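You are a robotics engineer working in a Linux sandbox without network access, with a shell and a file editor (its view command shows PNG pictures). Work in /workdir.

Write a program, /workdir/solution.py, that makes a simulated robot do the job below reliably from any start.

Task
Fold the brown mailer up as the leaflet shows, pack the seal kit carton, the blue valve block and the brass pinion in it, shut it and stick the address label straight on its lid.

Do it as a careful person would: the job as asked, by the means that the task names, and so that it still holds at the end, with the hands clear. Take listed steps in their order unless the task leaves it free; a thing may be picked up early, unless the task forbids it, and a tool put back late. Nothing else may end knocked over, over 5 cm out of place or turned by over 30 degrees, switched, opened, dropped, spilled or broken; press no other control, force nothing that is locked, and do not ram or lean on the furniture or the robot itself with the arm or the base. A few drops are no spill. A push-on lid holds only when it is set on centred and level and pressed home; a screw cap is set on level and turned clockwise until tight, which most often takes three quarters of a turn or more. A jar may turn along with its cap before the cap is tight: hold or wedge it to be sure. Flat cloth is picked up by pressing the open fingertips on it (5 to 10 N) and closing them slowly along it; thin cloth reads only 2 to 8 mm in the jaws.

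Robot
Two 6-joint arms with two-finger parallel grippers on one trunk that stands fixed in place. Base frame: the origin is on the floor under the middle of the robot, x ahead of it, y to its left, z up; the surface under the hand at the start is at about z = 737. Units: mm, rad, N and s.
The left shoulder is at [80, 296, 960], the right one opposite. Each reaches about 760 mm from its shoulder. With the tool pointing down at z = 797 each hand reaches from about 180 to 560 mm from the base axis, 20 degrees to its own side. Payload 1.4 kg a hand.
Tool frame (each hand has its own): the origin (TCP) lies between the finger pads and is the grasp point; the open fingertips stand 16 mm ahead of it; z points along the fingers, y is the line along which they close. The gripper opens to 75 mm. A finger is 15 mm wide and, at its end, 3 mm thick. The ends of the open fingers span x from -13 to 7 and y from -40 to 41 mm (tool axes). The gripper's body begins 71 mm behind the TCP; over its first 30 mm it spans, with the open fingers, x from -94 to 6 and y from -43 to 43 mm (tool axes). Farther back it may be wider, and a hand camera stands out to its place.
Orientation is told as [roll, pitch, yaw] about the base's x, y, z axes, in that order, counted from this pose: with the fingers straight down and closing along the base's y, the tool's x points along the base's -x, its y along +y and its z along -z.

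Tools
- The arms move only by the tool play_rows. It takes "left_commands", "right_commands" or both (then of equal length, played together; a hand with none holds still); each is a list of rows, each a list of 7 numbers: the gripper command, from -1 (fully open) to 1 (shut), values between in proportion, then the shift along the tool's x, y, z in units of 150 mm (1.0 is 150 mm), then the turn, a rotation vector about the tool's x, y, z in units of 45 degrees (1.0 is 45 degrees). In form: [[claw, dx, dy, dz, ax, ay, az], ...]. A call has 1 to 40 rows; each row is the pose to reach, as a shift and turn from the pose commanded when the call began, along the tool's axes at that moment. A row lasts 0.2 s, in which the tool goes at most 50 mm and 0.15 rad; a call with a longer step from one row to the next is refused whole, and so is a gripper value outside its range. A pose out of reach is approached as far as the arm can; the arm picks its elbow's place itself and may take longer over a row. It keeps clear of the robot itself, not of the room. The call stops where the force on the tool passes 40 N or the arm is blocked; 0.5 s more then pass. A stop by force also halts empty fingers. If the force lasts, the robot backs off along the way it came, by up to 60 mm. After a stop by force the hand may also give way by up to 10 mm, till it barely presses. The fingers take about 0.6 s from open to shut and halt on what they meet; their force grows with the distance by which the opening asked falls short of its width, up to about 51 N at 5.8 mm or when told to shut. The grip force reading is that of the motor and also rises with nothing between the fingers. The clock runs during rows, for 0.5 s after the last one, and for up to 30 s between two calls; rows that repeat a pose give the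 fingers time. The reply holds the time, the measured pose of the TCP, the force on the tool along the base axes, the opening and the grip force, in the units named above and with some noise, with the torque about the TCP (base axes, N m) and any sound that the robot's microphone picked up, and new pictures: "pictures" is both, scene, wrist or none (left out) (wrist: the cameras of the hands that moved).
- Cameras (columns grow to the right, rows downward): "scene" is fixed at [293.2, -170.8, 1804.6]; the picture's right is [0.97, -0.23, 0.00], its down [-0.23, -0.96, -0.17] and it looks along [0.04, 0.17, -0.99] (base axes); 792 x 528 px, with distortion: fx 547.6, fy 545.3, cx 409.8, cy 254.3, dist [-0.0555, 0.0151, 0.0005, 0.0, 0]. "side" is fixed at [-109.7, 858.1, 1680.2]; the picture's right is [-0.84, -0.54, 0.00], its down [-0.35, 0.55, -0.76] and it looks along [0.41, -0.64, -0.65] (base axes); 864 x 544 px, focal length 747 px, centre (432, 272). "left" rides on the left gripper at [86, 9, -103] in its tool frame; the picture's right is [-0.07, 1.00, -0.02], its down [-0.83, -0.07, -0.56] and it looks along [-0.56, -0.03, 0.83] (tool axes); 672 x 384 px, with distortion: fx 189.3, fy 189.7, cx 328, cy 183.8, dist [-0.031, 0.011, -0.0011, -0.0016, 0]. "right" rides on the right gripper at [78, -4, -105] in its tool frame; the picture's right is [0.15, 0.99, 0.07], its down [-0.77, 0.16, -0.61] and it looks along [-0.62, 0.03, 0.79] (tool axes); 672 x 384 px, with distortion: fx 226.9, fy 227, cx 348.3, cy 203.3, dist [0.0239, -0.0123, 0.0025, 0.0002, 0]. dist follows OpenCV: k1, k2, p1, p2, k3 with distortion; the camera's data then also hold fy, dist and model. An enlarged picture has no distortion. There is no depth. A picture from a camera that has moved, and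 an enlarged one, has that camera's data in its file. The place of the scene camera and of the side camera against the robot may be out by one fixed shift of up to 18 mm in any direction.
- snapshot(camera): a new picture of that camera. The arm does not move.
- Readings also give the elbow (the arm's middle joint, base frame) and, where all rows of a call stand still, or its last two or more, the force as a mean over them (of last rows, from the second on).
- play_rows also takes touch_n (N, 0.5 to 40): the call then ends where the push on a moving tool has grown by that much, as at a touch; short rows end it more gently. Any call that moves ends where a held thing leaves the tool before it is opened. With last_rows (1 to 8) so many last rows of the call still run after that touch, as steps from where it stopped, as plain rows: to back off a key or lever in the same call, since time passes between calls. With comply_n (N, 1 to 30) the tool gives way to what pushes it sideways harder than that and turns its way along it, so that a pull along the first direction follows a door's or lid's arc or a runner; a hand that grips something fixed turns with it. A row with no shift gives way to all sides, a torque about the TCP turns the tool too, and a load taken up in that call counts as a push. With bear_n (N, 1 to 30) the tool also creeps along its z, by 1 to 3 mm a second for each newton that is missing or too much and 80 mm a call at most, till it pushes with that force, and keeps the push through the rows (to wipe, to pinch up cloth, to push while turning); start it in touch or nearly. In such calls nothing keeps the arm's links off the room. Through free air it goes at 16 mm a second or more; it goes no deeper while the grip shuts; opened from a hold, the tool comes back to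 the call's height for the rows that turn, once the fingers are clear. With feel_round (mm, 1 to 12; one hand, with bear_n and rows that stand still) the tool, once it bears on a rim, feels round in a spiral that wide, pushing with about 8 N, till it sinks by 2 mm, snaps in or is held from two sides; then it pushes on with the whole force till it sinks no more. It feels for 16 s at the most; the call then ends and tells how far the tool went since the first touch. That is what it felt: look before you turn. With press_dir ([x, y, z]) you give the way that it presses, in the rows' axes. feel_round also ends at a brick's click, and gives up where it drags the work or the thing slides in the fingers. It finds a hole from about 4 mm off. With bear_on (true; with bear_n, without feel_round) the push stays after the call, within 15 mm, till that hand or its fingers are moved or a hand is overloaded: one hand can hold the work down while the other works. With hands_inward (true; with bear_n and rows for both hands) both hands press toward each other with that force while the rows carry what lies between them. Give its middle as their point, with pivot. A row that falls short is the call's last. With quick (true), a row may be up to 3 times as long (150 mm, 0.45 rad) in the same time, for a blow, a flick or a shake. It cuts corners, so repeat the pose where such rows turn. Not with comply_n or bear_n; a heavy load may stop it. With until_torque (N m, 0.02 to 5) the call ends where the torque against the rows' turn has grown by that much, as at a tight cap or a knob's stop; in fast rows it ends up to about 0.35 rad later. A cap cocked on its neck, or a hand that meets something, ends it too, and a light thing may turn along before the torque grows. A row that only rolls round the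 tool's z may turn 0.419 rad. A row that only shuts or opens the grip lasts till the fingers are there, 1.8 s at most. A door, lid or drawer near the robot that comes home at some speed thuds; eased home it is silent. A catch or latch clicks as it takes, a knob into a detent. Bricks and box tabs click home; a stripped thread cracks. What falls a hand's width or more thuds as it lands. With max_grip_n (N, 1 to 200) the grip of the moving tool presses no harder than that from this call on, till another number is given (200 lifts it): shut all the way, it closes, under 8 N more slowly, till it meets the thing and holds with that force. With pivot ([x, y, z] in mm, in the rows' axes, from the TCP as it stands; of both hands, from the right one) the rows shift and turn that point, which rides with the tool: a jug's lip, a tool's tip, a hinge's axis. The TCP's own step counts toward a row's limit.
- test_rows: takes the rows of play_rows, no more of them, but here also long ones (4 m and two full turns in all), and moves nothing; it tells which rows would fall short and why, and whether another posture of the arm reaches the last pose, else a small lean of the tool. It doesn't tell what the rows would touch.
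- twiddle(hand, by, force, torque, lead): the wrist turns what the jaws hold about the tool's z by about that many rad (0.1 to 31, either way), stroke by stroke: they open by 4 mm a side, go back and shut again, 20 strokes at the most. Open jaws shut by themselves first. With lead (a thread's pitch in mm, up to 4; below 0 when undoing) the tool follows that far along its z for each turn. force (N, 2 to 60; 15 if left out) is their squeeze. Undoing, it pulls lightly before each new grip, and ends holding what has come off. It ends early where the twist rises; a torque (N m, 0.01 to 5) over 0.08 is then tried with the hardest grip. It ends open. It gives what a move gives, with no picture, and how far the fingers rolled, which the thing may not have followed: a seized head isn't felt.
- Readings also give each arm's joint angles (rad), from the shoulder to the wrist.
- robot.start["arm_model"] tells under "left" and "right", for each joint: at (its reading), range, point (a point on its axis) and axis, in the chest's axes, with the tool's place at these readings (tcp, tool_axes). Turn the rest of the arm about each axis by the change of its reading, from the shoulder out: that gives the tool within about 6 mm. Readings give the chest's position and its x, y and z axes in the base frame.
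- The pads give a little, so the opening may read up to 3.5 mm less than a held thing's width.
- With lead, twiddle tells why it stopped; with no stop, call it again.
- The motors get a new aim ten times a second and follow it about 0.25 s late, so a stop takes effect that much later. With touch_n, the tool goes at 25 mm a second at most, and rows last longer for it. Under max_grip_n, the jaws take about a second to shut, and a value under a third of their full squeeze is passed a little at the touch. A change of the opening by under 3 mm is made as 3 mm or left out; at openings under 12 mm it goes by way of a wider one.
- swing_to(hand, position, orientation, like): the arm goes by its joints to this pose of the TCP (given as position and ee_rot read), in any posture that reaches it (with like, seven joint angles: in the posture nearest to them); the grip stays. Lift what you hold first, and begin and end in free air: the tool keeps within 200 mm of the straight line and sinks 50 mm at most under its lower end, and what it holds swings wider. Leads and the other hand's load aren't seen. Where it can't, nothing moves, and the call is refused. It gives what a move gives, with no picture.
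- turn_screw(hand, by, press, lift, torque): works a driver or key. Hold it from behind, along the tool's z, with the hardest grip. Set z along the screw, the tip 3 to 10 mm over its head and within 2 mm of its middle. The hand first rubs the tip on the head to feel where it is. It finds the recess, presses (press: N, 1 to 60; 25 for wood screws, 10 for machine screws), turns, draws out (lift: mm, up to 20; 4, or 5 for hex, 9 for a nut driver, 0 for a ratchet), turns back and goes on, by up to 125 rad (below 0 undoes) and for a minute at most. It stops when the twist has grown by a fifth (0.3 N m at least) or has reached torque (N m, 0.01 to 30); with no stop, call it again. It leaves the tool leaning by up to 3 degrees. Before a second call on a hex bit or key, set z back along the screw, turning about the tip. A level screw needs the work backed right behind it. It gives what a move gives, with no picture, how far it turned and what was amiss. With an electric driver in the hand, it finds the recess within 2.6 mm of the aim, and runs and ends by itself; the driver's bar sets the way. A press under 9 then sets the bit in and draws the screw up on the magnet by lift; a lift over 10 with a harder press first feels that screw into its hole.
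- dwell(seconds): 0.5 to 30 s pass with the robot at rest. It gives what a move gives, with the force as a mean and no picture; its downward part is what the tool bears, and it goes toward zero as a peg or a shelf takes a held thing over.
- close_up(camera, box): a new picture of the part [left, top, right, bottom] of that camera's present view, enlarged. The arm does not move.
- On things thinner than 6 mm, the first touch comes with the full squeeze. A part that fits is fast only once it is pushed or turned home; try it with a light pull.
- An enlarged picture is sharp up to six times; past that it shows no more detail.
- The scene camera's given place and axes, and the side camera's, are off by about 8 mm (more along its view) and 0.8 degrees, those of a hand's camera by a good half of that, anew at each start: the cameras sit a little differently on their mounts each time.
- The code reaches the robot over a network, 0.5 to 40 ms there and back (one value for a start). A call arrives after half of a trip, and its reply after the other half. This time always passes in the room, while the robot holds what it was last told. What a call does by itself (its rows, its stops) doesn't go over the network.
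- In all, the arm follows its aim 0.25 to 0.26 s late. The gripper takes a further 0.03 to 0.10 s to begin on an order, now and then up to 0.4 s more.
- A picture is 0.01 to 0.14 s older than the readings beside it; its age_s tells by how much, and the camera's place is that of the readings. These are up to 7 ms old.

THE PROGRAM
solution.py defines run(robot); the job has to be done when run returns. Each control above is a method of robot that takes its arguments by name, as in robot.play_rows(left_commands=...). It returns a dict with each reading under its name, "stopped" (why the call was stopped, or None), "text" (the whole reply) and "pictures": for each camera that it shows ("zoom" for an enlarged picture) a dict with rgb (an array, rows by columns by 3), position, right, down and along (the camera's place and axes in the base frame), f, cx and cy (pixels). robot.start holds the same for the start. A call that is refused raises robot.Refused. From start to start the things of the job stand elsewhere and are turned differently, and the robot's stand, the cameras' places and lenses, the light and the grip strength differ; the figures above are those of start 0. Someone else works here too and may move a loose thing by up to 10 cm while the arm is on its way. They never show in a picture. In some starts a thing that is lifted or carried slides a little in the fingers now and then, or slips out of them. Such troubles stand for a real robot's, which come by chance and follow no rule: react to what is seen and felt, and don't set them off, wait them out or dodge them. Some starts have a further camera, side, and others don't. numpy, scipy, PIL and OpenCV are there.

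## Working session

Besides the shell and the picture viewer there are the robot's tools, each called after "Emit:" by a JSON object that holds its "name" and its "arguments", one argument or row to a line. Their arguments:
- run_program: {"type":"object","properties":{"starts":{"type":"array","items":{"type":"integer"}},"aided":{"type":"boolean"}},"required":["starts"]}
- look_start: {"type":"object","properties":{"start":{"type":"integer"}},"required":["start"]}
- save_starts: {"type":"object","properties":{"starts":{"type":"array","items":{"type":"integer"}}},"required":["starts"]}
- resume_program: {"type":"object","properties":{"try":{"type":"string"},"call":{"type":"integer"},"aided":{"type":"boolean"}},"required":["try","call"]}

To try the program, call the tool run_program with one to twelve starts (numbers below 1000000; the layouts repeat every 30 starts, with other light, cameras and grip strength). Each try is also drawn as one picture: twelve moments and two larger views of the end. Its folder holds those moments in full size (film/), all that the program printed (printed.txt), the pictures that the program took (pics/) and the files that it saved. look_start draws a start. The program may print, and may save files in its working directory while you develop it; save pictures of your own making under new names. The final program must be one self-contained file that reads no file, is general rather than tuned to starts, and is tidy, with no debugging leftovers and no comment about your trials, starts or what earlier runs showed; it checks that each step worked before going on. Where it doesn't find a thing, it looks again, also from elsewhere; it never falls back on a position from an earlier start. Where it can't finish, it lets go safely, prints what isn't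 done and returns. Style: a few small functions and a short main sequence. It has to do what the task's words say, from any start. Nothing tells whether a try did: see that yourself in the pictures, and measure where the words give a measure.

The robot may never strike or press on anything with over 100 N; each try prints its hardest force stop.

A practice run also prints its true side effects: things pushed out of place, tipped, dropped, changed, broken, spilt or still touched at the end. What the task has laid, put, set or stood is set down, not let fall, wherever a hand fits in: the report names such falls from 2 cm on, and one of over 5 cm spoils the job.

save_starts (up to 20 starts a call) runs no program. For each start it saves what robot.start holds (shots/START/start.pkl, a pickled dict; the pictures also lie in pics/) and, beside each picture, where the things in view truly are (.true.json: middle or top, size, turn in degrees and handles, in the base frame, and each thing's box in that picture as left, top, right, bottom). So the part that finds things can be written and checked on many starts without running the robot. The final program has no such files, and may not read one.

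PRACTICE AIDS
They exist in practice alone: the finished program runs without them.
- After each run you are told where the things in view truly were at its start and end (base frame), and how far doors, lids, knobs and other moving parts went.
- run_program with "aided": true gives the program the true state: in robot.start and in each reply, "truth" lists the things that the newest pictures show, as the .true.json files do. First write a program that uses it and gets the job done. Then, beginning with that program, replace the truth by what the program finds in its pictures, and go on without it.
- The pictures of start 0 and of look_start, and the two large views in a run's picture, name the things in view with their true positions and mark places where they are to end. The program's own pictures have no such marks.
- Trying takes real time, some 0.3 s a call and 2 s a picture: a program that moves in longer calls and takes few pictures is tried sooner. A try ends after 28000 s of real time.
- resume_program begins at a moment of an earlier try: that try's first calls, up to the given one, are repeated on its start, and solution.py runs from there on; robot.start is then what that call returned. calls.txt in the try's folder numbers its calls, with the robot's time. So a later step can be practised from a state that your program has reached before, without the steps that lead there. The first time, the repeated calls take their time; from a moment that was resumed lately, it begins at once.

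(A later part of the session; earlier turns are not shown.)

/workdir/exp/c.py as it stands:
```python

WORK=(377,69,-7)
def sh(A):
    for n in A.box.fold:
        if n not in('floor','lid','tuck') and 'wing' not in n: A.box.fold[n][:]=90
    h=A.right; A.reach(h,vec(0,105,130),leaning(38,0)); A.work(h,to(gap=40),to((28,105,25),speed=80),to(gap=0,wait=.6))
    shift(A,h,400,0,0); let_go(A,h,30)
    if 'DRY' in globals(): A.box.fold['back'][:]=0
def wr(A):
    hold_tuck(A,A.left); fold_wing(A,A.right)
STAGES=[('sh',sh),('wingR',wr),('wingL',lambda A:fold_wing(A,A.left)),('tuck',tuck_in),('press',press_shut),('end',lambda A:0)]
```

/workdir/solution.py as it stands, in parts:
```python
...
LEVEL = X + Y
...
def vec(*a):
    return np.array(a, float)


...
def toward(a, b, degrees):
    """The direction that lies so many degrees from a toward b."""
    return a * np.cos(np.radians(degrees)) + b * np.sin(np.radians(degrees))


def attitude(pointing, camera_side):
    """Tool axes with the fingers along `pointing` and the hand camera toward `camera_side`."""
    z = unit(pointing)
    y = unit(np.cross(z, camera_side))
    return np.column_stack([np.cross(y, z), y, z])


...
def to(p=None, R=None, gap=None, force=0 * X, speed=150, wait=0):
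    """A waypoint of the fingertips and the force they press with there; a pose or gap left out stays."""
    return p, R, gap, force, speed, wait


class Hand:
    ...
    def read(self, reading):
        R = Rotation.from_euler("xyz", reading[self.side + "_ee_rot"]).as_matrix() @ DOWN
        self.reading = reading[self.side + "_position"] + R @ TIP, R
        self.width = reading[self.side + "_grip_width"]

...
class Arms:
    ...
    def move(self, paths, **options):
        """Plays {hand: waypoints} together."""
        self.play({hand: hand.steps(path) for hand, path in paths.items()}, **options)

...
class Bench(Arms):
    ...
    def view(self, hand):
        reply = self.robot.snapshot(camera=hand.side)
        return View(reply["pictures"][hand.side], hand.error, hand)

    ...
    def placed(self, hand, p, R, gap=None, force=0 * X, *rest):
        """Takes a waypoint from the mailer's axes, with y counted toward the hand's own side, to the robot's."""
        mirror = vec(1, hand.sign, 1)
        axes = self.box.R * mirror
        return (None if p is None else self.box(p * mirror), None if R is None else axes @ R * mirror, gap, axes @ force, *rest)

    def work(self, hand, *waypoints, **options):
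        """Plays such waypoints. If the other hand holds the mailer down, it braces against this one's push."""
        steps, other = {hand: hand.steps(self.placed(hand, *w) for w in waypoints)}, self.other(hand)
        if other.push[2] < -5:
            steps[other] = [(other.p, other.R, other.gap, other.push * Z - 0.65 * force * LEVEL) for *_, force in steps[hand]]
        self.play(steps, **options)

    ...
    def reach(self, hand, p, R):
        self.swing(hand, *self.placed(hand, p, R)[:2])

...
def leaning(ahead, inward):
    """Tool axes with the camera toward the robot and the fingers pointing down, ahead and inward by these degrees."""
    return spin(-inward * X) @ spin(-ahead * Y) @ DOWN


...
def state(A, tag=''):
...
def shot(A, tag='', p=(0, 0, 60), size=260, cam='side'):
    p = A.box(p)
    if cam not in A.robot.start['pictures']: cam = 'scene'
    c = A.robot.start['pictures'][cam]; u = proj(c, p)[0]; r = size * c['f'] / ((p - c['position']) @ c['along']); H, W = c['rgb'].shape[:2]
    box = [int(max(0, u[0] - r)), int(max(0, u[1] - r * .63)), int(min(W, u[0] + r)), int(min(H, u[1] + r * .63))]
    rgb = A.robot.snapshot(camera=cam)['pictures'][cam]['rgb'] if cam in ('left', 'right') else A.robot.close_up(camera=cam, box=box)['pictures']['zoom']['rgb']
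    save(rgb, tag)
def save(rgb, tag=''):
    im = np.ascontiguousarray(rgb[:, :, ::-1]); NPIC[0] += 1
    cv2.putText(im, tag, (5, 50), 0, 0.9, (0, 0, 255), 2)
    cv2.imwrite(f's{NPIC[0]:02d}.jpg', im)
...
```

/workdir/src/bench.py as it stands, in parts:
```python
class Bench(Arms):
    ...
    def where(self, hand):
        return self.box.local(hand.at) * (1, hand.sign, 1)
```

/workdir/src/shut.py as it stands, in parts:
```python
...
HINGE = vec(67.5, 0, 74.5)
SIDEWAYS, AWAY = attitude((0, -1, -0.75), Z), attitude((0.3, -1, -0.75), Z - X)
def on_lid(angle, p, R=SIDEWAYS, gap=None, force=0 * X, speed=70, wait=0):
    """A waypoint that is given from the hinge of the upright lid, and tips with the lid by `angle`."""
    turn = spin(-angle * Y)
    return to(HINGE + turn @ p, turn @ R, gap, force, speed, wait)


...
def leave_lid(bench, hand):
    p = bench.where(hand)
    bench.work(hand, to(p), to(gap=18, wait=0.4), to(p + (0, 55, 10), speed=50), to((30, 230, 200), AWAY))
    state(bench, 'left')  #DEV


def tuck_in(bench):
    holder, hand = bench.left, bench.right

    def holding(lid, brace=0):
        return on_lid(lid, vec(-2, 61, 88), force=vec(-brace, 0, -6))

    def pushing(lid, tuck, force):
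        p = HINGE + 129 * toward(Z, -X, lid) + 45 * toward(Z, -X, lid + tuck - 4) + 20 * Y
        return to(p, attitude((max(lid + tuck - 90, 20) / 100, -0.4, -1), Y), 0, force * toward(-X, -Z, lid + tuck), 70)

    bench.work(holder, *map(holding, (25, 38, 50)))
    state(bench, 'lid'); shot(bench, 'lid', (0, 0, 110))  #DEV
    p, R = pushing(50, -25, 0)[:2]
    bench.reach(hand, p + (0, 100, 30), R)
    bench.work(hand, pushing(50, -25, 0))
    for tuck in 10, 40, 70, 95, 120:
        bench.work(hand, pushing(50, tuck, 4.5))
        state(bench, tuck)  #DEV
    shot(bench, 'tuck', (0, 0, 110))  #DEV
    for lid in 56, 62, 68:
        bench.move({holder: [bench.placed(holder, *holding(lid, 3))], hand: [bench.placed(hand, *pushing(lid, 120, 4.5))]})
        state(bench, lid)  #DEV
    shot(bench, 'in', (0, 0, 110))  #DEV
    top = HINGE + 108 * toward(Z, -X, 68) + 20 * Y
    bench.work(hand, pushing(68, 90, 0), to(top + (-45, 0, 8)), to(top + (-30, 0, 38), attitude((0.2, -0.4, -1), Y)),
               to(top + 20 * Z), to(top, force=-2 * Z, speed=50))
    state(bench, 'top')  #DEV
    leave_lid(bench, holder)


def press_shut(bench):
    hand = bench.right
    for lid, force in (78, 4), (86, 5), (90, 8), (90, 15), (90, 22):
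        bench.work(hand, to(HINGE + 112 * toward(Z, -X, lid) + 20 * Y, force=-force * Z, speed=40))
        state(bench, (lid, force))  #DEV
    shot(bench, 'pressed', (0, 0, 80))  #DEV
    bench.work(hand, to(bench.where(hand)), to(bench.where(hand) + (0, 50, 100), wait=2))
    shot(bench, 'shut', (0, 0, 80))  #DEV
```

```bash
cd /workdir && ./last
```

```text
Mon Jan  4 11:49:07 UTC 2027
== runs/052_start0
== sh call 161
[sh done] 276 l=(-24,303,167 e 2,-2,3 w30 F-0.9,0.1,1.5 N2) r=(-38,-228,171 e -2,-2,-1 w30 F-0.4,-0.0,0.5 N6) box=392,0,739,0,0 BW=89 FW=89 LBE=90 LFE=90 LIW=98 LOW=90 LWT=81 RBE=90 RFE=90 RIW=98 ROW=90 RWT=82
== wingR call 167
[hold] 282 l=(43,68,207 e 0,-3,5 w2 F-0.6,-0.7,-9.4 N10) box=389,0,739,1,0 L=7 TF=2
[20] 286 r=(55,-144,162 e -2,1,-1 w27 F-2.7,0.9,-0.4 N6) BW=91 RLW=16
[50] 287 l=(41,68,207 e 2,-3,6 w2 F1.2,-2.2,-9.5 N10) r=(40,-130,159 e 2,-1,-0 w49 F-0.7,2.6,-0.6 N1) RLW=51
[75] 288 r=(34,-111,158 e 2,-1,1 w60 F0.1,2.5,-0.6 N8) RLW=78
[95] 289 r=(36,-94,159 e 1,-2,-1 w60 F1.0,2.4,-0.4 N4) RLW=99
[120] 290 r=(39,-79,158 e -1,1,0 w50 F1.5,2.3,-0.5 N4) RLW=123
[145] 291 r=(41,-69,157 e 0,4,2 w30 F1.1,2.5,-0.6 N4) RLW=145
[165] 292 l=(43,68,207 e 1,-3,6 w2 F-0.8,-0.3,-9.1 N9) r=(47,-64,159 e 0,3,2 w13 F0.1,1.5,-0.2 N3) RLW=165
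[pinch] 294 l=(41,67,206 e 2,-2,6 w2 F-0.3,-0.4,-9.1 N10) r=(47,-66,155 e 4,5,6 w7 F0.9,2.6,-9.7 N10) RLW=172 TF=0
[left] 298 l=(30,229,199 e -0,1,1 w18 F-0.9,1.0,0.9 N3) box=391,1,739,-1,0
[wingR done] 298 
== wingL call 181
[20] 302 l=(55,145,160 e -3,-2,2 w27 F-1.8,-1.6,-0.1 N7) LLW=18
[50] 303 l=(39,129,158 e 3,1,2 w49 F-1.1,-2.1,-0.0 N7) LLW=52
[75] 304 l=(36,111,159 e 0,2,-0 w59 F-0.2,-2.4,-0.4 N2) LLW=76
[95] 305 l=(35,93,159 e 1,3,-0 w60 F1.1,-2.2,-0.3 N2) LLW=97
[120] 306 l=(38,78,158 e -1,-1,1 w50 F1.0,-1.8,-0.3 N3) LLW=119
[145] 307 l=(42,68,158 e -1,-4,1 w31 F0.8,-2.1,-0.6 N2) box=393,2,739,-2,0 LLW=138
[165] 308 l=(49,66,160 e -2,-5,1 w12 F0.1,-2.0,-0.5 N2) r=(50,-65,155 e 2,4,6 w6 F1.0,1.9,-9.4 N10) LLW=164
[pinch] 310 l=(51,67,157 e -1,-6,4 w7 F-0.1,-2.6,-9.8 N12) LLW=172
[left] 314 l=(49,62,157 e 1,-1,4 w6 F-0.9,0.1,-8.8 N10) r=(29,-229,195 e 1,-1,5 w18 F-1.1,-2.1,1.4 N2) box=394,-5,739,1,0 L=10 RLW=103
[wingL done] 314 
== tuck call 193
[lid] 316 l=(-4,63,125 e 3,-2,4 w6 F0.9,-1.7,-5.3 N6) box=395,-8,739,2,0 L=49
[10] 321 l=(-6,64,120 e 5,-3,9 w7 F1.8,-1.0,-4.6 N4) r=(-76,-26,175 e 7,6,7 w0 F-1.2,-0.1,-2.3 N7) L=53 TF=5
[40] 322 l=(-10,63,114 e 8,-2,16 w8 F-0.2,0.8,-3.4 N2) r=(-81,-26,156 e 5,6,4 w0 F1.0,0.7,-4.3 N5) L=58 TF=13
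[70] 323 l=(-10,64,112 e 9,-3,18 w8 F-1.7,1.0,-2.7 N3) r=(-59,-19,148 e -13,-1,-10 w0 F1.6,1.0,-6.2 N8) box=399,-7,739,2,0 TF=6
[95] 324 r=(-40,-17,142 e -19,-3,-19 w0 F3.2,1.4,-6.0 N7) TF=2
[120] 325 l=(-2,67,113 e 0,-6,17 w8 F-4.8,0.7,-2.1 N6) r=(-26,-16,142 e -16,-4,-28 w0 F8.7,2.9,-8.2 N4) box=410,-3,739,5,0
[56] 326 l=(-8,65,108 e 2,-4,14 w8 F-3.7,-0.3,-2.9 N4) r=(-24,-13,130 e -22,-7,-28 w0 F3.3,1.0,-3.7 N5) box=405,-5,739,5,0 L=62
[62] 327 l=(-12,65,100 e 1,-4,14 w7 F-3.4,-0.3,-2.4 N8) r=(-27,-15,118 e -21,-5,-28 w0 F3.7,1.4,-4.1 N6) L=68
[68] 328 l=(-17,66,90 e 2,-5,15 w8 F-2.2,-1.8,-2.3 N11) r=(-29,-14,106 e -20,-6,-28 w0 F3.3,1.5,-3.8 N4) L=74 TF=-1
[top] 331 l=(-18,65,89 e 3,-4,16 w8 F0.3,-0.3,-2.7 N10) r=(-37,-25,112 e 4,5,3 w0 F0.3,0.5,-1.7 N2) box=401,-6,739,4,0
[left] 335 l=(26,229,203 e 4,1,-3 w18 F0.6,-0.4,-0.7 N7) r=(-33,-22,113 e -0,2,2 w0 F-0.4,-0.2,0.8 N2) box=402,41,739,-2,0 L=70
[tuck done] 335 
== press call 209
[(78, 4)] 337 r=(-49,-35,88 e 7,15,10 w0 F-0.0,0.9,-2.3 N8) box=397,62,739,-4,0 L=83
[(86, 5)] 338 r=(-51,-34,77 e 7,14,5 w0 F0.5,1.7,-5.6 N5) L=88
[(90, 8)] 339 r=(-51,-34,76 e 7,14,-1 w0 F1.7,3.0,-12.4 N10)
[(90, 15)] 340 
[(90, 22)] 341 r=(-53,-37,72 e 9,17,2 w0 F1.2,2.4,-25.5 N24)
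[press done] 345 r=(-53,-87,168 e 0,1,4 w0 F-0.7,-0.5,2.0 N2) box=393,56,739,-4,0 LLW=103 L=55
== end call 217
[end done] 345 
```

View /workdir/pics/m.png

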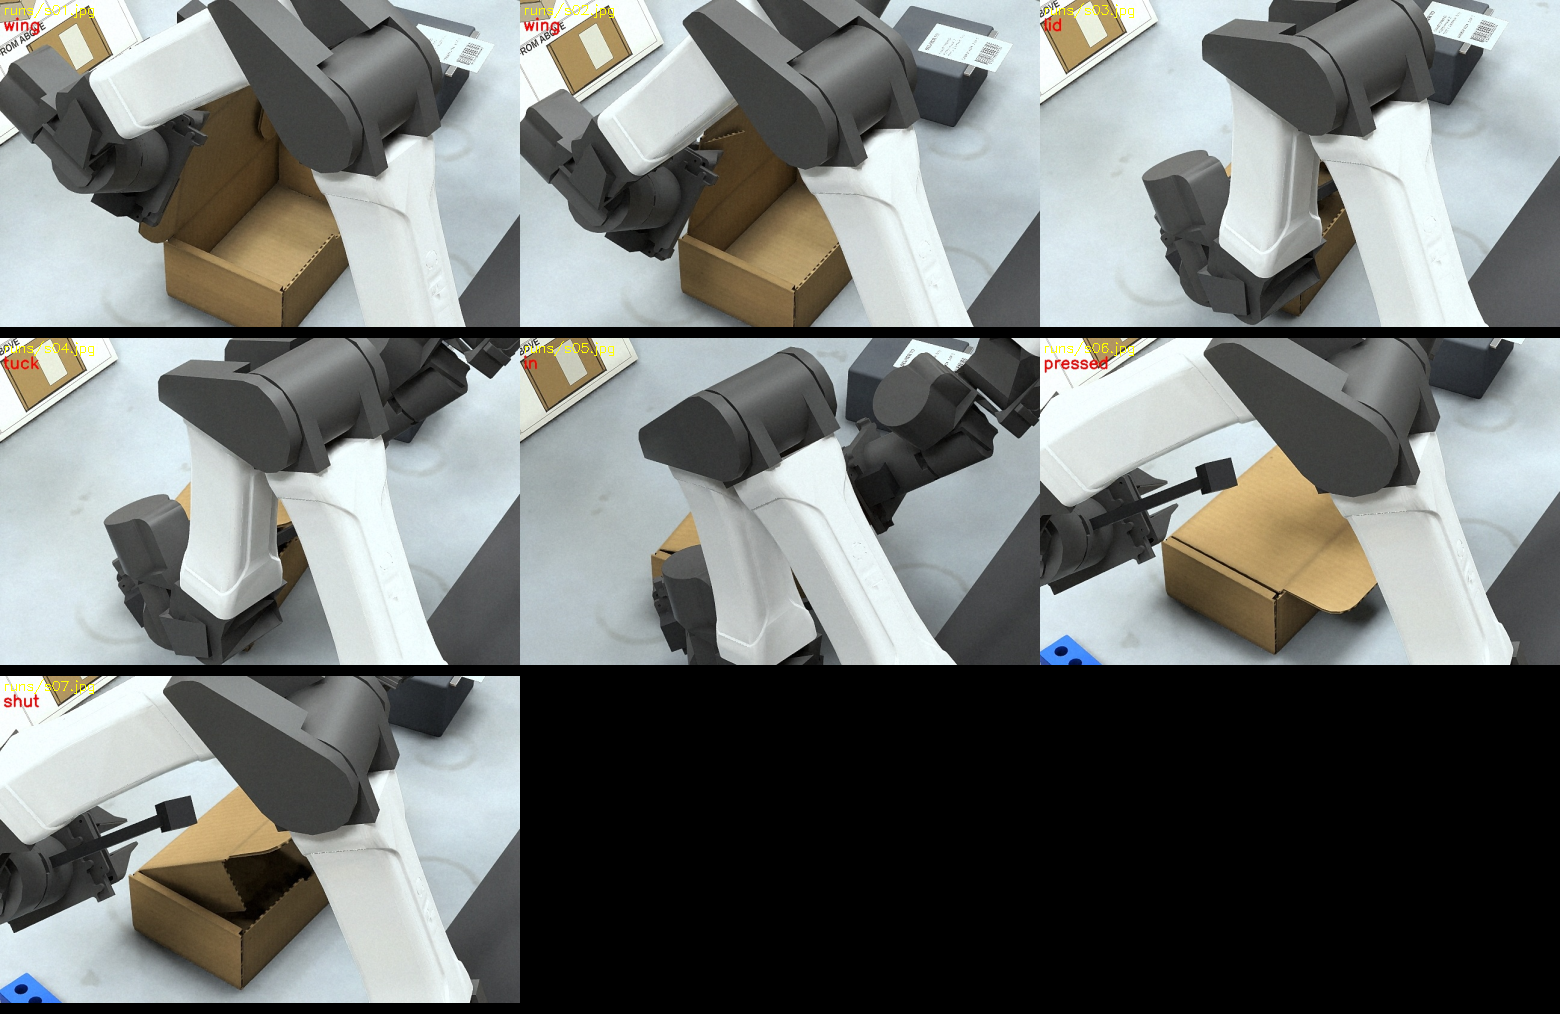

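```bash
cd /workdir
python3 - <<'E'
s=open('/workdir/src/shut.py').read()
a=s.index('def tuck_in'); b=s.index('def press_shut')
s=s[:a]+'''def tuck_in(bench):
    """One finger bends the tuck flap over the front wall, draws it up till it clears the wall and steers it in behind."""
    hand, stop, R = bench.right, bench.left, attitude((0.6, -0.35, -1), Y)

    def pushing(lid, tuck, force, lift=0):
        along, normal = toward(Z, -X, lid + tuck), toward(-X, -Z, lid + tuck)
        return to(HINGE + 129 * toward(Z, -X, lid) + 46 * along - 5 * normal, R, 0, force * normal - lift * along, 60)

    bench.reach(hand, pushing(55, 0, 0)[0] + (0, 60, 50), R)
    bench.work(hand, pushing(50, -15, 0), pushing(70, 0, 0.5), pushing(87, 0, 2))
    state(bench, 'down')  #DEV
    bench.reach(stop, vec(90, 30, 150), leaning(10, 20))
    bench.work(stop, to((88, 0, 54), leaning(5, 15), 60, speed=80), to((76, 0, 54), speed=40))
    state(bench, 'stop')  #DEV
    for step in (87, 20, 5, 1), (86, 40, 5.5, 1), (83, 60, 5.5, 1.5), (76, 80, 5, 2), (66, 94, 5, 1.5), (56, 104, 5, 0.7), (55, 112, 5, 0), (62, 110, 5, -0.3), (67, 106, 4.5, -0.5):
        push = bench.placed(hand, *pushing(*step))
        bench.move({hand: [push], stop: [to(force=-push[3] * LEVEL)]})
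        state(bench, step[:2])  #DEV
        if step[1] in (60, 104, 106): save(bench.view(hand).data['rgb']); shot(bench, 'tuck', (0, 0, 80))  #DEV
    bench.move({hand: [bench.placed(hand, *pushing(67, 80, 0))], stop: [to()]})
    state(bench, 'rel')  #DEV
    bench.work(stop, to((90, 0, 60)), to((90, 30, 150), leaning(10, 20)), to((0, 230, 170)))
    shot(bench, 'in', (0, 0, 110))  #DEV
    top = HINGE + 112 * toward(Z, -X, 67)
    bench.work(hand, to(top + (-50, 0, 20)), to(top + 25 * Z, attitude((0.2, -0.35, -1), Y)))


'''+s[b:].replace(' + 20 * Y','')
open('/workdir/src/shut.py','w').write(s)
E
sed -i 's/^WORK=.*/WORK=(400,0,0)/' exp/c.py; ./mk exp/c.py from=052_start0:end as=tuck && python3 dry.py 0 | grep -v "right right\|right lid"; sed 's/shift(A,h,400,0,0)/shift(A,h,393,56,-4)/' -i solution.py;  python3 dry.py 0 393 56 -4| grep -v "right right\|right lid"
```

```text
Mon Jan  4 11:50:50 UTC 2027
resume 052_start0 call 217
!! left J4 sh:831=2 sh:832>shift:653=2 sh:832>shift:654>settle:214=2 sh:832>shift:655=2 sh:832>let_go:500=2
!!  ARMS tuck_in:716=0 tuck_in:719=19
dry: t 76 calls 63
!! left J4 sh:831=2 sh:832>shift:653=2 sh:832>shift:654>settle:214=2 sh:832>shift:655=2 sh:832>let_go:500=2
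!! right J6 wr:835>fold_wing:687=-5 wr:835>fold_wing:689=-4 wr:835>fold_wing:691>leave_lid:696=-4 fold_wing:685=-4 fold_wing:687=-4 fold_wing:689=-4 fold_wing:691>leave_lid:696=-4
!!  ARMS tuck_in:716=1 tuck_in:719=18
dry: t 77 calls 63
```

```bash
cd /workdir && sed -i 's/46 \* along - 5 \* normal, R/46 * along - 5 * normal + 15 * Y, R/; s/attitude((0.6, -0.35, -1), Y)/attitude((0.6, -0.5, -1), Y)/; s/to((88, 0, 54), leaning(5, 15), 60, speed=80), to((76, 0, 54), speed=40)/to((88, 5, 50), leaning(5, 25), 70, speed=80), to((76, 5, 50), speed=40)/; s/(90, 30, 150), leaning(10, 20)/(90, 60, 150), leaning(10, 25)/g' src/shut.py; ./mk exp/c.py from=052_start0:end as=tuck && python3 dry.py 0 | grep -v "right right\|right lid"; OLD='shift(A,h,400,0,0)' NEW='shift(A,h,393,56,-4)' python3 dry.py 0 393 56 -4| grep -v "right right\|right lid"
```

```text
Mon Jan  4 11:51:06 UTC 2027
resume 052_start0 call 217
!! left J4 sh:831=2 sh:832>shift:653=2 sh:832>shift:654>settle:214=2 sh:832>shift:655=2 sh:832>let_go:500=2
!!  ARMS tuck_in:716=16
dry: t 76 calls 63
!! left J4 sh:831=2 sh:832>shift:653=2 sh:832>shift:654>settle:214=2 sh:832>shift:655=2 sh:832>let_go:500=2
!! right J6 wr:835>fold_wing:687=-5 wr:835>fold_wing:689=-4 wr:835>fold_wing:691>leave_lid:696=-4 fold_wing:685=-4 fold_wing:687=-4 fold_wing:689=-4 fold_wing:691>leave_lid:696=-4
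!!  ARMS tuck_in:716=15
dry: t 77 calls 63
```

```bash
cd /workdir && sed -i 's/leaning(5, 25), 70/leaning(3, 35), 70/; s/leaning(10, 25)/leaning(10, 35)/g; s/(88, 5, 50)/(88, 5, 44)/; s/(76, 5, 50)/(76, 5, 44)/' src/shut.py; ./mk exp/c.py from=052_start0:end as=tuck && python3 dry.py 0 | grep -v "right right\|right lid"; OLD='shift(A,h,400,0,0)' NEW='shift(A,h,393,56,-4)' python3 dry.py 0 393 56 -4| grep -v "right right\|right lid"
```

```text
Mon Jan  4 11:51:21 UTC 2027
resume 052_start0 call 217
!! left J4 sh:831=2 sh:832>shift:653=2 sh:832>shift:654>settle:214=2 sh:832>shift:655=2 sh:832>let_go:500=2
!! left left outer tuck_in:712=7 tuck_in:716=7 tuck_in:719=7
!! left left top tuck_in:712=1 tuck_in:716=1 tuck_in:719=1
!! left left inner tuck_in:712=1 tuck_in:716=1 tuck_in:719=1
dry: t 76 calls 63
!! left J4 sh:831=2 sh:832>shift:653=2 sh:832>shift:654>settle:214=2 sh:832>shift:655=2 sh:832>let_go:500=2
!! right J6 wr:835>fold_wing:687=-5 wr:835>fold_wing:689=-4 wr:835>fold_wing:691>leave_lid:696=-4 fold_wing:685=-4 fold_wing:687=-4 fold_wing:689=-4 fold_wing:691>leave_lid:696=-4
!! left left outer tuck_in:712=7 tuck_in:716=7 tuck_in:719=7
!! left left top tuck_in:712=1 tuck_in:716=1 tuck_in:719=1
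!! left left inner tuck_in:712=1 tuck_in:716=1 tuck_in:719=1
dry: t 77 calls 63
```

```bash
cd /workdir && sed -i 's/leaning(3, 35), 70/leaning(0, 30), 60/; s/(88, 5, 44)/(88, 5, 50)/; s/(76, 5, 44)/(76, 5, 50)/' src/shut.py; ./mk exp/c.py from=052_start0:end as=tuck;  OLD='shift(A,h,400,0,0)' NEW='shift(A,h,393,56,-4)' python3 dry.py 0 393 56 -4| grep -v "right right\|right lid"
```

```text
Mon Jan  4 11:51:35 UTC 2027
resume 052_start0 call 217
!! left J4 sh:831=2 sh:832>shift:653=2 sh:832>shift:654>settle:214=2 sh:832>shift:655=2 sh:832>let_go:500=2
!! right J6 wr:835>fold_wing:687=-5 wr:835>fold_wing:689=-4 wr:835>fold_wing:691>leave_lid:696=-4 fold_wing:685=-4 fold_wing:687=-4 fold_wing:689=-4 fold_wing:691>leave_lid:696=-4
dry: t 77 calls 63
```

Emit:
{"name": "resume_program", "arguments": {
  "try": "052_start0",
  "call": 217,
  "aided": true
}}

```text
start 0: the program ran to its end; ended at 377 s after 31 calls; force stops 0; side effects: none; picture: runs/053_start0/film.png
truly, at the start (base frame, mm): brown mailer middle [382.0, 15.0, 739.0], turned -96.0 degrees; seal kit carton middle [328.0, 345.0, 746.0], turned 45.0 degrees; brown mailer inside top [386.0, 15.0, 740.0], turned -96.0 degrees; blue valve block middle [481.0, 296.0, 745.0], turned -13.0 degrees; brass pinion middle [250.0, 260.0, 745.0], turned 61.0 degrees; address label middle [371.0, -345.0, 812.0], turned -84.0 degrees; label feeder middle [406.0, -342.0, 775.0], turned -84.0 degrees; brown mailer left front ear middle [297.0, 161.0, 739.0], turned to -0.0 degrees (shut 90.0, open 0.0); brown mailer left inner wall middle [408.0, 238.0, 739.0], turned to 0.0 degrees (shut 90.0, open 0.0); brown mailer left wall top middle [403.0, 199.0, 739.0], turned to 0.0 degrees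 (shut 90.0, open 0.0); brown mailer left outer wall middle [399.0, 160.0, 739.0], turned to 0.0 degrees (shut 90.0, open 0.0); brown mailer right inner wall middle [357.0, -207.0, 739.0], turned to 0.0 degrees (shut 90.0, open 0.0); brown mailer right wall top middle [362.0, -168.0, 739.0], turned to 0.0 degrees (shut 90.0, open 0.0); brown mailer front wall middle [280.0, 27.0, 739.0], turned to 0.0 degrees (shut 90.0, open 0.0); brown mailer left back ear middle [499.0, 138.0, 739.0], turned to 0.0 degrees (shut 90.0, open 0.0); brown mailer right outer wall middle [366.0, -129.0, 739.0], turned to -0.0 degrees (shut 90.0, open 0.0)
truly, at the end (base frame, mm): brown mailer middle [341.0, 57.0, 739.0], turned -95.0 degrees; seal kit carton middle [328.0, 345.0, 746.0], turned 45.0 degrees; brown mailer inside top [345.0, 57.0, 740.0], turned -95.0 degrees; blue valve block middle [481.0, 296.0, 745.0], turned -13.0 degrees; brass pinion middle [250.0, 260.0, 745.0], turned 61.0 degrees; address label middle [371.0, -345.0, 812.0], turned -84.0 degrees; brown mailer tuck flap middle [267.0, 63.0, 894.0], turned to 10.6 degrees (shut 90.0, open 0.0); brown mailer right lid wing middle [328.0, -33.0, 824.0], turned to 102.8 degrees (shut 90.0, open 0.0); brown mailer lid middle [351.0, 56.0, 847.0], turned to 56.2 degrees (shut 90.0, open 0.0); brown mailer right wall top middle [332.0, -48.0, 812.0], turned to 81.8 degrees (shut 90.0, open 0.0); brown mailer right inner wall middle [332.0, -44.0, 777.0], turned to 97.5 degrees (shut 90.0, open 0.0); brown mailer right outer wall middle [331.0, -51.0, 775.0], turned to 89.7 degrees (shut 90.0, open 0.0); brown mailer front wall middle [275.0, 63.0, 775.0], turned to 90.7 degrees (shut 90.0, open 0.0); brown mailer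 right back ear middle [367.0, -51.0, 773.0], turned to 89.6 degrees (shut 90.0, open 0.0); brown mailer left wall top middle [350.0, 162.0, 812.0], turned to 81.3 degrees (shut 90.0, open 0.0); brown mailer left lid wing middle [344.0, 148.0, 824.0], turned to 102.9 degrees (shut 90.0, open 0.0)
truly, parts that move: brown mailer left front ear turns from 90 (shut) to 0 (open) degrees: -0 at the start, -0 to 89.6 on the way, 89.6 at the end; brown mailer left inner wall turns from 90 (shut) to 0 (open) degrees: 0 at the start, 0 to 98.1 on the way, 98 at the end; brown mailer left wall top turns from 90 (shut) to 0 (open) degrees: 0 at the start, 0 to 81.4 on the way, 81.3 at the end; brown mailer left outer wall turns from 90 (shut) to 0 (open) degrees: 0 at the start, 0 to 89.7 on the way, 89.7 at the end; brown mailer right inner wall turns from 90 (shut) to 0 (open) degrees: 0 at the start, 0 to 98.3 on the way, 97.5 at the end; brown mailer right wall top turns from 90 (shut) to 0 (open) degrees: 0 at the start, 0 to 82.1 on the way, 81.8 at the end; brown mailer front wall turns from 90 (shut) to 0 (open) degrees: 0 at the start, 0 to 91 on the way, 90.7 at the end; brown mailer left back ear turns from 90 (shut) to 0 (open) degrees: 0 at the start, 0 to 89.6 on the way, 89.6 at the end
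```

```bash
cd /workdir && ./last
```

```text
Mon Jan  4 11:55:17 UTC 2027
== runs/053_start0
== tuck call 217
[down] 350 l=(11,169,203 e 4,2,-3 w18 F0.6,-0.3,-0.6 N3) r=(-108,-16,88 e 1,1,1 w0 F0.5,0.3,-2.0 N2) box=393,56,740,-4,1 BW=91 FW=90 LBE=90 LFE=90 LIW=98 LLW=103 LOW=90 LWT=81 L=85 RBE=90 RFE=90 RIW=98 RLW=103 ROW=90 RWT=82
[stop] 353 l=(76,6,48 e -0,-1,2 w60 F0.1,0.3,0.4 N13) r=(-105,-15,90 e -2,-0,-1 w0 F-0.0,0.3,-0.1 N3)
[(87, 20)] 354 l=(68,6,48 e 8,-1,2 w60 F-1.3,-0.2,0.1 N11) r=(-105,-18,75 e -2,3,-2 w0 F3.5,1.2,-6.0 N8) box=386,58,739,-2,0 L=88 TF=8
[(86, 40)] 355 r=(-100,-18,66 e -1,3,-6 w0 F6.6,2.8,-8.5 N11) box=389,61,741,-1,2 TF=22
[(83, 60)] 356 l=(71,6,49 e 5,-1,1 w60 F-4.5,-0.3,-0.3 N10) r=(-92,-18,61 e -0,3,-5 w0 F7.6,2.4,-6.3 N14) box=391,61,740,-1,1 TF=36
[(76, 80)] 357 l=(75,5,49 e 1,-0,1 w60 F-5.4,0.2,0.3 N6) r=(-78,-13,72 e -3,-2,-6 w0 F6.2,1.2,-2.6 N7) box=395,62,739,-1,0 TF=28
[(66, 94)] 358 l=(55,6,50 e 21,-1,0 w60 F-2.2,-1.1,-0.8 N4) r=(-50,-15,95 e -20,0,-10 w0 F-0.5,-1.4,1.8 N2) box=374,64,739,0,0 L=80 TF=15
[(56, 104)] 359 l=(50,6,49 e 26,-1,1 w60 F-1.0,-1.2,-1.0 N2) r=(-39,-19,113 e -21,4,-8 w0 F-1.7,-1.1,1.3 N1) box=368,64,739,1,0 L=67
[(55, 112)] 360 r=(-32,-19,116 e -22,4,-11 w0 F-0.1,-0.2,-0.5 N3) L=62
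[(62, 110)] 361 r=(-33,-16,107 e -25,1,-17 w0 F0.8,0.5,-1.6 N4) L=67
[(67, 106)] 362 r=(-37,-16,97 e -25,1,-17 w0 F0.3,0.6,-1.7 N3) L=75
[rel] 363 l=(74,3,51 e 2,2,-1 w60 F0.6,0.1,-0.3 N2) r=(-73,-11,95 e -7,-4,-6 w0 F-1.6,-0.4,-0.1 N3) box=361,64,739,-1,0 L=80
[tuck done] 367 l=(3,232,171 e -3,-2,-1 w60 F0.5,-0.9,-0.9 N1) r=(-36,-0,145 e 0,0,-2 w0 F0.1,0.2,-0.8 N9) box=358,65,739,-2,0 L=56
== press call 240
[(78, 4)] 369 r=(-46,-8,92 e 3,8,6 w0 F0.2,0.7,-3.2 N2) box=344,61,739,-5,0 L=80
[(86, 5)] 370 r=(-47,-8,77 e 3,8,5 w0 F0.1,0.6,-4.3 N6) L=88
[(90, 8)] 371 r=(-48,-8,76 e 4,8,-2 w0 F1.1,1.8,-10.6 N9) TF=13
[(90, 15)] 372 r=(-48,-9,74 e 4,9,0 w0 F0.7,1.5,-17.0 N18)
[(90, 22)] 373 r=(-50,-12,72 e 6,12,3 w0 F0.6,1.3,-23.4 N22) TF=11
[press done] 377 r=(-50,-60,168 e -1,-2,3 w0 F-0.7,-0.3,1.8 N2) box=341,57,739,-5,0 L=56
== end call 248
[end done] 377 
```

View /workdir/pics/m.png

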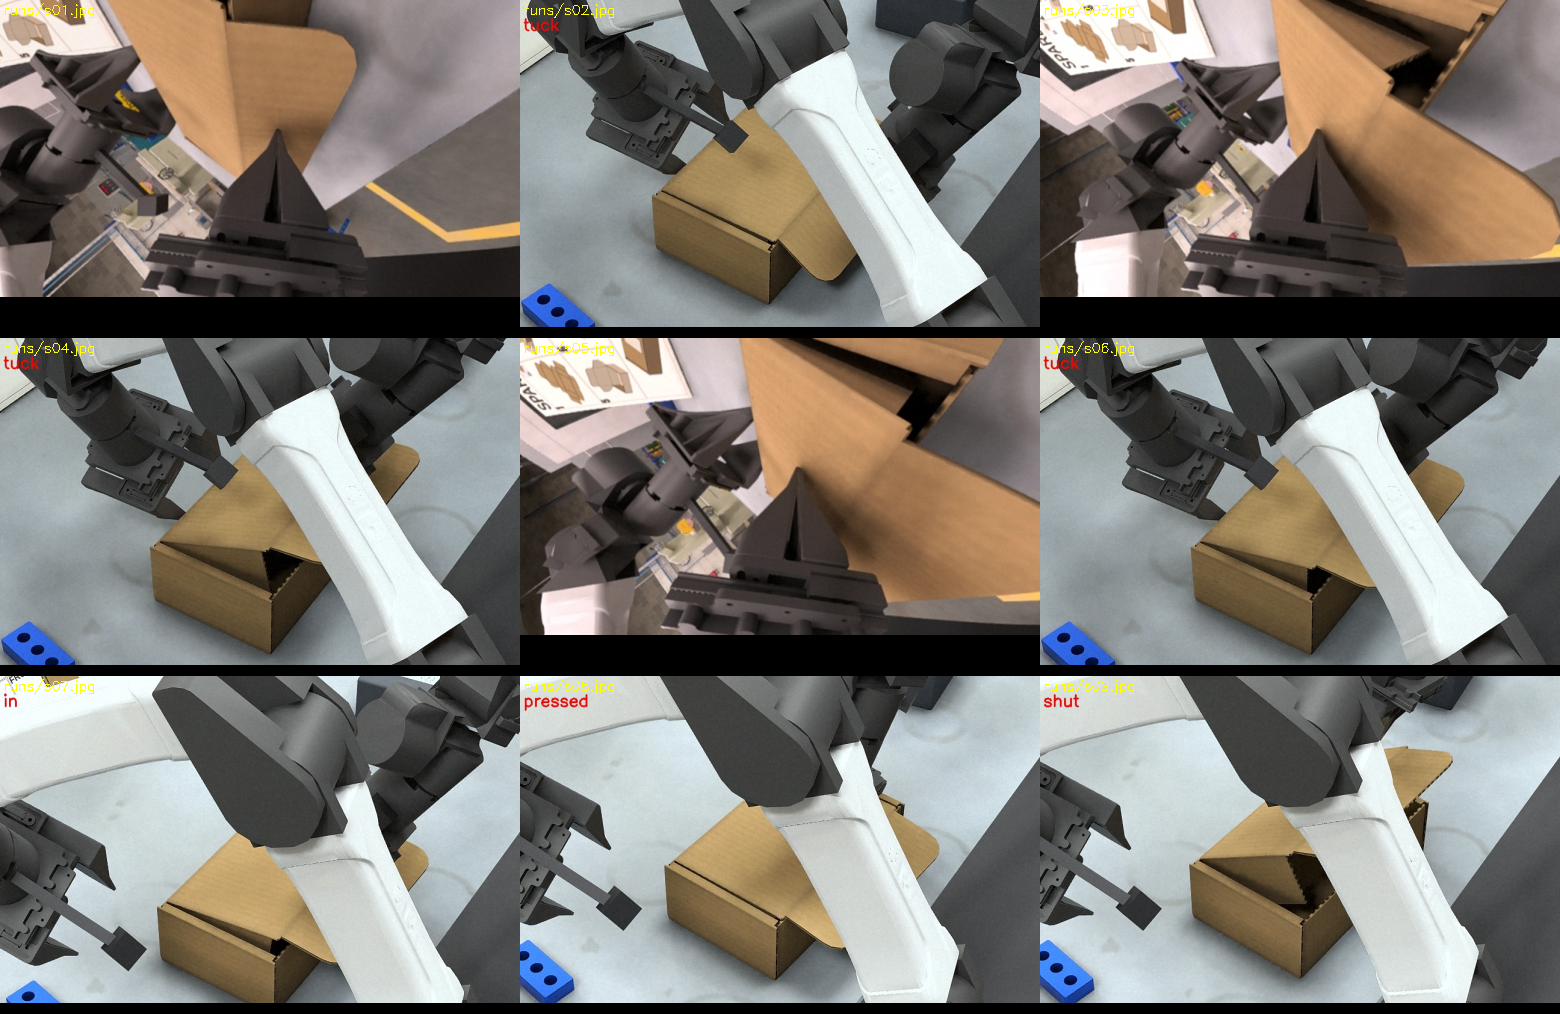

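```bash
cd /workdir
python3 - <<'E'
s=open('/workdir/src/shut.py').read()
a=s.index('def tuck_in')
s=s[:a]+'''def tuck_in(bench):
    """The right hand bends the tuck flap round while the left one holds the lid; together they bring it in behind the front wall."""
    holder, hand = bench.left, bench.right

    def pushing(lid, tuck, force):
        along, normal = toward(Z, -X, lid + tuck), toward(-X, -Z, lid + tuck)
        R = attitude((np.interp(lid + tuck, (90, 170), (0, 0.6)), -0.5, -1), Y)
        return to(HINGE + 129 * toward(Z, -X, lid) + 50 * along - 3 * normal + 10 * Y, R, 0, force * normal, 70)

    def both(lid, tuck, force):
        push = pushing(lid, tuck, force)
        hold = on_lid(lid - 4, vec(-2, 61, 88), force=-push[3] * X - np.interp(lid, (20, 50), (8, 2)) * Z)
        bench.move({hand: [bench.placed(hand, *push)], holder: [bench.placed(holder, *hold)]})
        state(bench, (lid, tuck))  #DEV

    p, R = pushing(10, -20, 0)[:2]
    bench.reach(hand, p + (0, 60, 50), R)
    bench.work(hand, pushing(10, -20, 0))
    for tuck, force in (0, 2), (12, 5), (25, 6), (40, 6), (55, 6), (70, 6), (85, 6), (100, 6), (112, 6):
        both(20, tuck, force)
    shot(bench, 'tuck', (0, 0, 140))  #DEV
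    for lid in 32, 44, 54, 60, 66:
        both(lid, 112, 5.5)
    shot(bench, 'in', (0, 0, 110))  #DEV
    both(66, 85, 0)
    ridge = vec(-35, 99, 76)
    bench.work(hand, to((-90, 130, 130)), to(ridge + (0, 25, 25), AWAY), to(ridge, speed=50), to(force=-15 * Z))
    state(bench, 'ridge'); shot(bench, 'ridge', (0, 0, 110), cam='scene')  #DEV
    leave_lid(bench, holder)


def press_shut(bench):
    hand, R = bench.left, attitude((0.2, -0.5, -1), Y)
    bench.reach(hand, vec(-35, 60, 190), R)
    bench.work(hand, to((-35, 10, 150), gap=0))
    for lid, force in (70, 3), (78, 4), (86, 5), (90, 8), (90, 15), (90, 22):
        bench.work(hand, to(HINGE + 112 * toward(Z, -X, lid) + 10 * Y, force=-force * Z, speed=40))
        state(bench, (lid, force))  #DEV
    shot(bench, 'pressed', (0, 0, 80))  #DEV
    for hand in bench.right, bench.left:
        bench.work(hand, to(bench.where(hand)), to(bench.where(hand) + (0, 50, 100), wait=2))
    shot(bench, 'shut', (0, 0, 80))  #DEV
'''
open('/workdir/src/shut.py','w').write(s)
E
./mk exp/c.py from=052_start0:tuck && python3 dry.py 0 | grep -v "right right\|right lid"
```

```text
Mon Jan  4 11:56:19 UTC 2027
resume 052_start0 call 193
!! left J4 sh:838=2 sh:839>shift:653=2 sh:839>shift:654>settle:214=2 sh:839>shift:655=2 sh:839>let_go:500=2
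!! right far tuck_in:716=-15 tuck_in:717=-14
!! right J4 tuck_in:717=-2
dry: t 88 calls 66
```

```bash
cd /workdir && python3 - <<'E'
s=open('/workdir/src/shut.py').read()
s=s.replace("""    p, R = pushing(10, -20, 0)[:2]
    bench.reach(hand, p + (0, 60, 50), R)
    bench.work(hand, pushing(10, -20, 0))
""","""    p, R = pushing(24, -20, 0)[:2]
    bench.work(holder, on_lid(28, vec(-2, 61, 88), force=-6 * Z))
    bench.reach(hand, p + (0, 120, 20), R)
    bench.work(hand, pushing(24, -20, 0))
""").replace("both(20, tuck","both(32, tuck").replace("in 32, 44, 54","in 44, 54").replace("(90, 170), (0, 0.6)","(90, 170), (0.1, 0.6)")
open('/workdir/src/shut.py','w').write(s)
E
./mk exp/c.py from=052_start0:tuck && python3 dry.py 0 | grep -v "right right\|right lid"
```

```text
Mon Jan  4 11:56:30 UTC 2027
resume 052_start0 call 193
!! left J4 sh:839=2 sh:840>shift:653=2 sh:840>shift:654>settle:214=2 sh:840>shift:655=2 sh:840>let_go:500=2
dry: t 89 calls 66
```

Emit:
{"name": "resume_program", "arguments": {
  "try": "052_start0",
  "call": 193,
  "aided": true
}}

```text
start 0: the program ran to its end; ended at 356 s after 31 calls; force stops 0; side effects: none; picture: runs/054_start0/film.png
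truly, at the start (base frame, mm): brown mailer middle [382.0, 15.0, 739.0], turned -96.0 degrees; seal kit carton middle [328.0, 345.0, 746.0], turned 45.0 degrees; brown mailer inside top [386.0, 15.0, 740.0], turned -96.0 degrees; blue valve block middle [481.0, 296.0, 745.0], turned -13.0 degrees; brass pinion middle [250.0, 260.0, 745.0], turned 61.0 degrees; address label middle [371.0, -345.0, 812.0], turned -84.0 degrees; label feeder middle [406.0, -342.0, 775.0], turned -84.0 degrees; brown mailer left front ear middle [297.0, 161.0, 739.0], turned to -0.0 degrees (shut 90.0, open 0.0); brown mailer left inner wall middle [408.0, 238.0, 739.0], turned to 0.0 degrees (shut 90.0, open 0.0); brown mailer left wall top middle [403.0, 199.0, 739.0], turned to 0.0 degrees (shut 90.0, open 0.0); brown mailer left outer wall middle [399.0, 160.0, 739.0], turned to 0.0 degrees (shut 90.0, open 0.0); brown mailer right inner wall middle [357.0, -207.0, 739.0], turned to 0.0 degrees (shut 90.0, open 0.0); brown mailer right wall top middle [362.0, -168.0, 739.0], turned to 0.0 degrees (shut 90.0, open 0.0); brown mailer front wall middle [280.0, 27.0, 739.0], turned to 0.0 degrees (shut 90.0, open 0.0); brown mailer left back ear middle [499.0, 138.0, 739.0], turned to 0.0 degrees (shut 90.0, open 0.0); brown mailer right outer wall middle [366.0, -129.0, 739.0], turned to -0.0 degrees (shut 90.0, open 0.0)
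truly, at the end (base frame, mm): brown mailer middle [464.0, 47.0, 861.0], turned -125.0 degrees; seal kit carton middle [328.0, 345.0, 746.0], turned 45.0 degrees; brown mailer inside top [460.0, 48.0, 861.0], turned -125.0 degrees; blue valve block middle [481.0, 296.0, 745.0], turned -13.0 degrees; brass pinion middle [250.0, 260.0, 745.0], turned 61.0 degrees; address label middle [371.0, -345.0, 812.0], turned -84.0 degrees; brown mailer left lid wing middle [469.0, 169.0, 936.0], turned to 104.5 degrees (shut 90.0, open 0.0); brown mailer left wall top middle [475.0, 133.0, 956.0], turned to 81.3 degrees (shut 90.0, open 0.0); brown mailer lid middle [439.0, 173.0, 847.0], turned to 33.7 degrees (shut 90.0, open 0.0); brown mailer tuck flap middle [510.0, 222.0, 834.0], turned to 57.1 degrees (shut 90.0, open 0.0); brown mailer left inner wall middle [474.0, 97.0, 956.0], turned to 98.1 degrees (shut 90.0, open 0.0); brown mailer left outer wall middle [474.0, 97.0, 964.0], turned to 89.7 degrees (shut 90.0, open 0.0); brown mailer left front ear middle [511.0, 94.0, 957.0], turned to 89.6 degrees (shut 90.0, open 0.0); brown mailer back wall middle [399.0, 86.0, 862.0], turned to 91.0 degrees (shut 90.0, open 0.0); brown mailer front wall middle [531.0, 80.0, 851.0], turned to 89.4 degrees (shut 90.0, open 0.0); brown mailer right lid wing middle [453.0, 146.0, 757.0], turned to 102.2 degrees (shut 90.0, open 0.0)
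truly, parts that move: brown mailer left front ear turns from 90 (shut) to 0 (open) degrees: -0 at the start, -0 to 89.6 on the way, 89.6 at the end; brown mailer left inner wall turns from 90 (shut) to 0 (open) degrees: 0 at the start, 0 to 98.1 on the way, 98.1 at the end; brown mailer left wall top turns from 90 (shut) to 0 (open) degrees: 0 at the start, 0 to 81.4 on the way, 81.3 at the end; brown mailer left outer wall turns from 90 (shut) to 0 (open) degrees: 0 at the start, 0 to 89.7 on the way, 89.7 at the end; brown mailer right inner wall turns from 90 (shut) to 0 (open) degrees: 0 at the start, 0 to 98.3 on the way, 97.5 at the end; brown mailer right wall top turns from 90 (shut) to 0 (open) degrees: 0 at the start, 0 to 82.1 on the way, 81.8 at the end; brown mailer front wall turns from 90 (shut) to 0 (open) degrees: 0 at the start, 0 to 89.5 on the way, 89.4 at the end; brown mailer left back ear turns from 90 (shut) to 0 (open) degrees: 0 at the start, 0 to 89.6 on the way, 89.6 at the end
```

```bash
cd /workdir && ./last
```

```text
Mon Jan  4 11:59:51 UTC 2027
== runs/054_start0
== tuck call 193
[(32, 0)] 320 l=(24,64,147 e 1,-3,5 w6 F1.9,-1.0,-5.7 N5) r=(-19,-12,228 e -5,2,-0 w0 F-2.3,0.2,-0.9 N10) box=397,-9,739,2,0 BW=91 FW=89 LBE=90 LFE=90 LIW=98 LLW=172 LOW=90 LWT=81 L=28 RBE=90 RFE=90 RIW=98 RLW=103 ROW=90 RWT=82 TF=6
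[(32, 12)] 321 l=(22,65,143 e 3,-4,8 w7 F4.0,-1.0,-4.9 N3) r=(-36,-11,217 e 2,1,5 w0 F-3.6,-0.4,-2.0 N12) box=399,-8,739,1,0 L=33 TF=12
[(32, 25)] 322 l=(20,65,140 e 5,-4,12 w8 F3.4,-0.3,-4.2 N4) r=(-44,-11,209 e 2,1,4 w0 F-3.2,-0.2,-3.7 N9) L=36 TF=15
[(32, 40)] 323 r=(-49,-11,201 e 1,1,1 w0 F-1.5,0.1,-5.4 N11) TF=23
[(32, 55)] 324 l=(18,64,138 e 6,-3,13 w8 F0.5,0.2,-3.8 N7) r=(-53,-11,190 e 2,1,-0 w0 F0.2,0.6,-6.5 N6) box=401,-8,739,0,0 TF=37
[(32, 70)] 324 r=(-53,-12,170 e 3,2,6 w0 F1.3,-0.6,-3.9 N8) TF=62
[(32, 85)] 325 l=(16,63,138 e 9,-2,13 w8 F-2.4,0.6,-3.3 N4) r=(-49,-13,158 e 2,3,6 w0 F2.6,-0.3,-3.5 N6) TF=79
[(32, 100)] 326 l=(18,62,139 e 7,-1,12 w8 F-3.5,0.6,-3.2 N4) r=(-36,-15,150 e -4,5,3 w0 F3.2,0.5,-3.1 N6) box=403,-9,739,2,0 TF=97
[(32, 112)] 327 r=(-26,-16,145 e -7,6,1 w0 F3.7,0.4,-2.4 N4) TF=110
[(44, 112)] 328 l=(4,63,135 e 5,-2,6 w6 F-2.9,-2.6,-2.3 N6) r=(-31,-16,130 e -14,6,-8 w0 F3.1,1.4,-2.8 N3) box=403,-8,739,7,0 L=41 TF=114
[(54, 112)] 329 l=(-8,61,126 e 7,0,3 w6 F-2.8,-2.2,-1.2 N5) r=(-39,-16,110 e -13,6,-8 w0 F4.1,1.2,-2.2 N4) box=402,-8,739,11,0 L=49
[(60, 112)] 330 l=(-15,61,118 e 9,0,4 w6 F-2.9,-2.2,-2.2 N7) r=(-40,-16,99 e -14,6,-9 w0 F4.5,1.5,-2.1 N3) box=404,-7,739,13,0 L=55
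[(66, 112)] 331 l=(-20,60,111 e 8,1,4 w6 F-2.6,-1.5,-1.4 N5) r=(-41,-16,88 e -15,6,-11 w0 F5.4,2.0,-3.1 N4) L=61
[(66, 85)] 332 l=(-14,62,111 e 3,-1,3 w6 F1.5,-1.7,-2.0 N2) r=(-74,-11,86 e -3,1,-1 w0 F-0.5,0.2,0.2 N4) box=408,-5,739,15,0 TF=105
[ridge] 339 l=(-13,62,114 e 2,-1,0 w6 F1.1,-1.7,-0.9 N2) r=(-62,-122,21 e 27,23,55 w0 F-0.0,-1.2,-0.5 N1) box=410,-5,740,14,1
[left] 348 l=(30,232,200 e 0,-2,0 w17 F1.1,-1.2,-0.4 N7) box=414,198,775,2,18 LLW=149 L=30 TF=64
[tuck done] 348 
== press call 215
[(70, 3)] 352 l=(-1,9,157 e -37,1,-44 w0 F2.7,-4.2,-18.3 N18) box=465,54,861,-2,99 LLW=105 L=39
[(78, 4)] 353 l=(11,20,151 e -53,-10,-53 w0 F3.0,-6.2,-21.1 N20) box=474,62,867,-14,101 L=41
[(86, 5)] 354 l=(24,11,150 e -68,-1,-67 w0 F3.5,-5.6,-23.5 N23) box=480,44,867,-24,100 L=34 TF=61
[(90, 8)] 354 l=(38,12,150 e -83,-2,-76 w0 F2.8,-5.5,-25.0 N25) box=491,46,870,-35,100 L=36 TF=57
[(90, 15)] 355 l=(43,14,150 e -88,-4,-75 w0 F2.4,-5.0,-28.9 N28) box=495,47,871,-38,100
EXC Failed('stopped in row 1 (left hand): the arm was blocked (hand on something outside); the commanded pose is now the measured one') ['press_shut:737', 'work:445', 'play:199', 'note:178']
[exc] 356 l=(60,14,164 e 0,0,0 w0 F0.0,0.0,0.0 N3) r=(-91,-325,-16 e 0,0,0 w0 F0.0,0.0,0.0 N1) box=473,46,866,-45,98 L=34
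```

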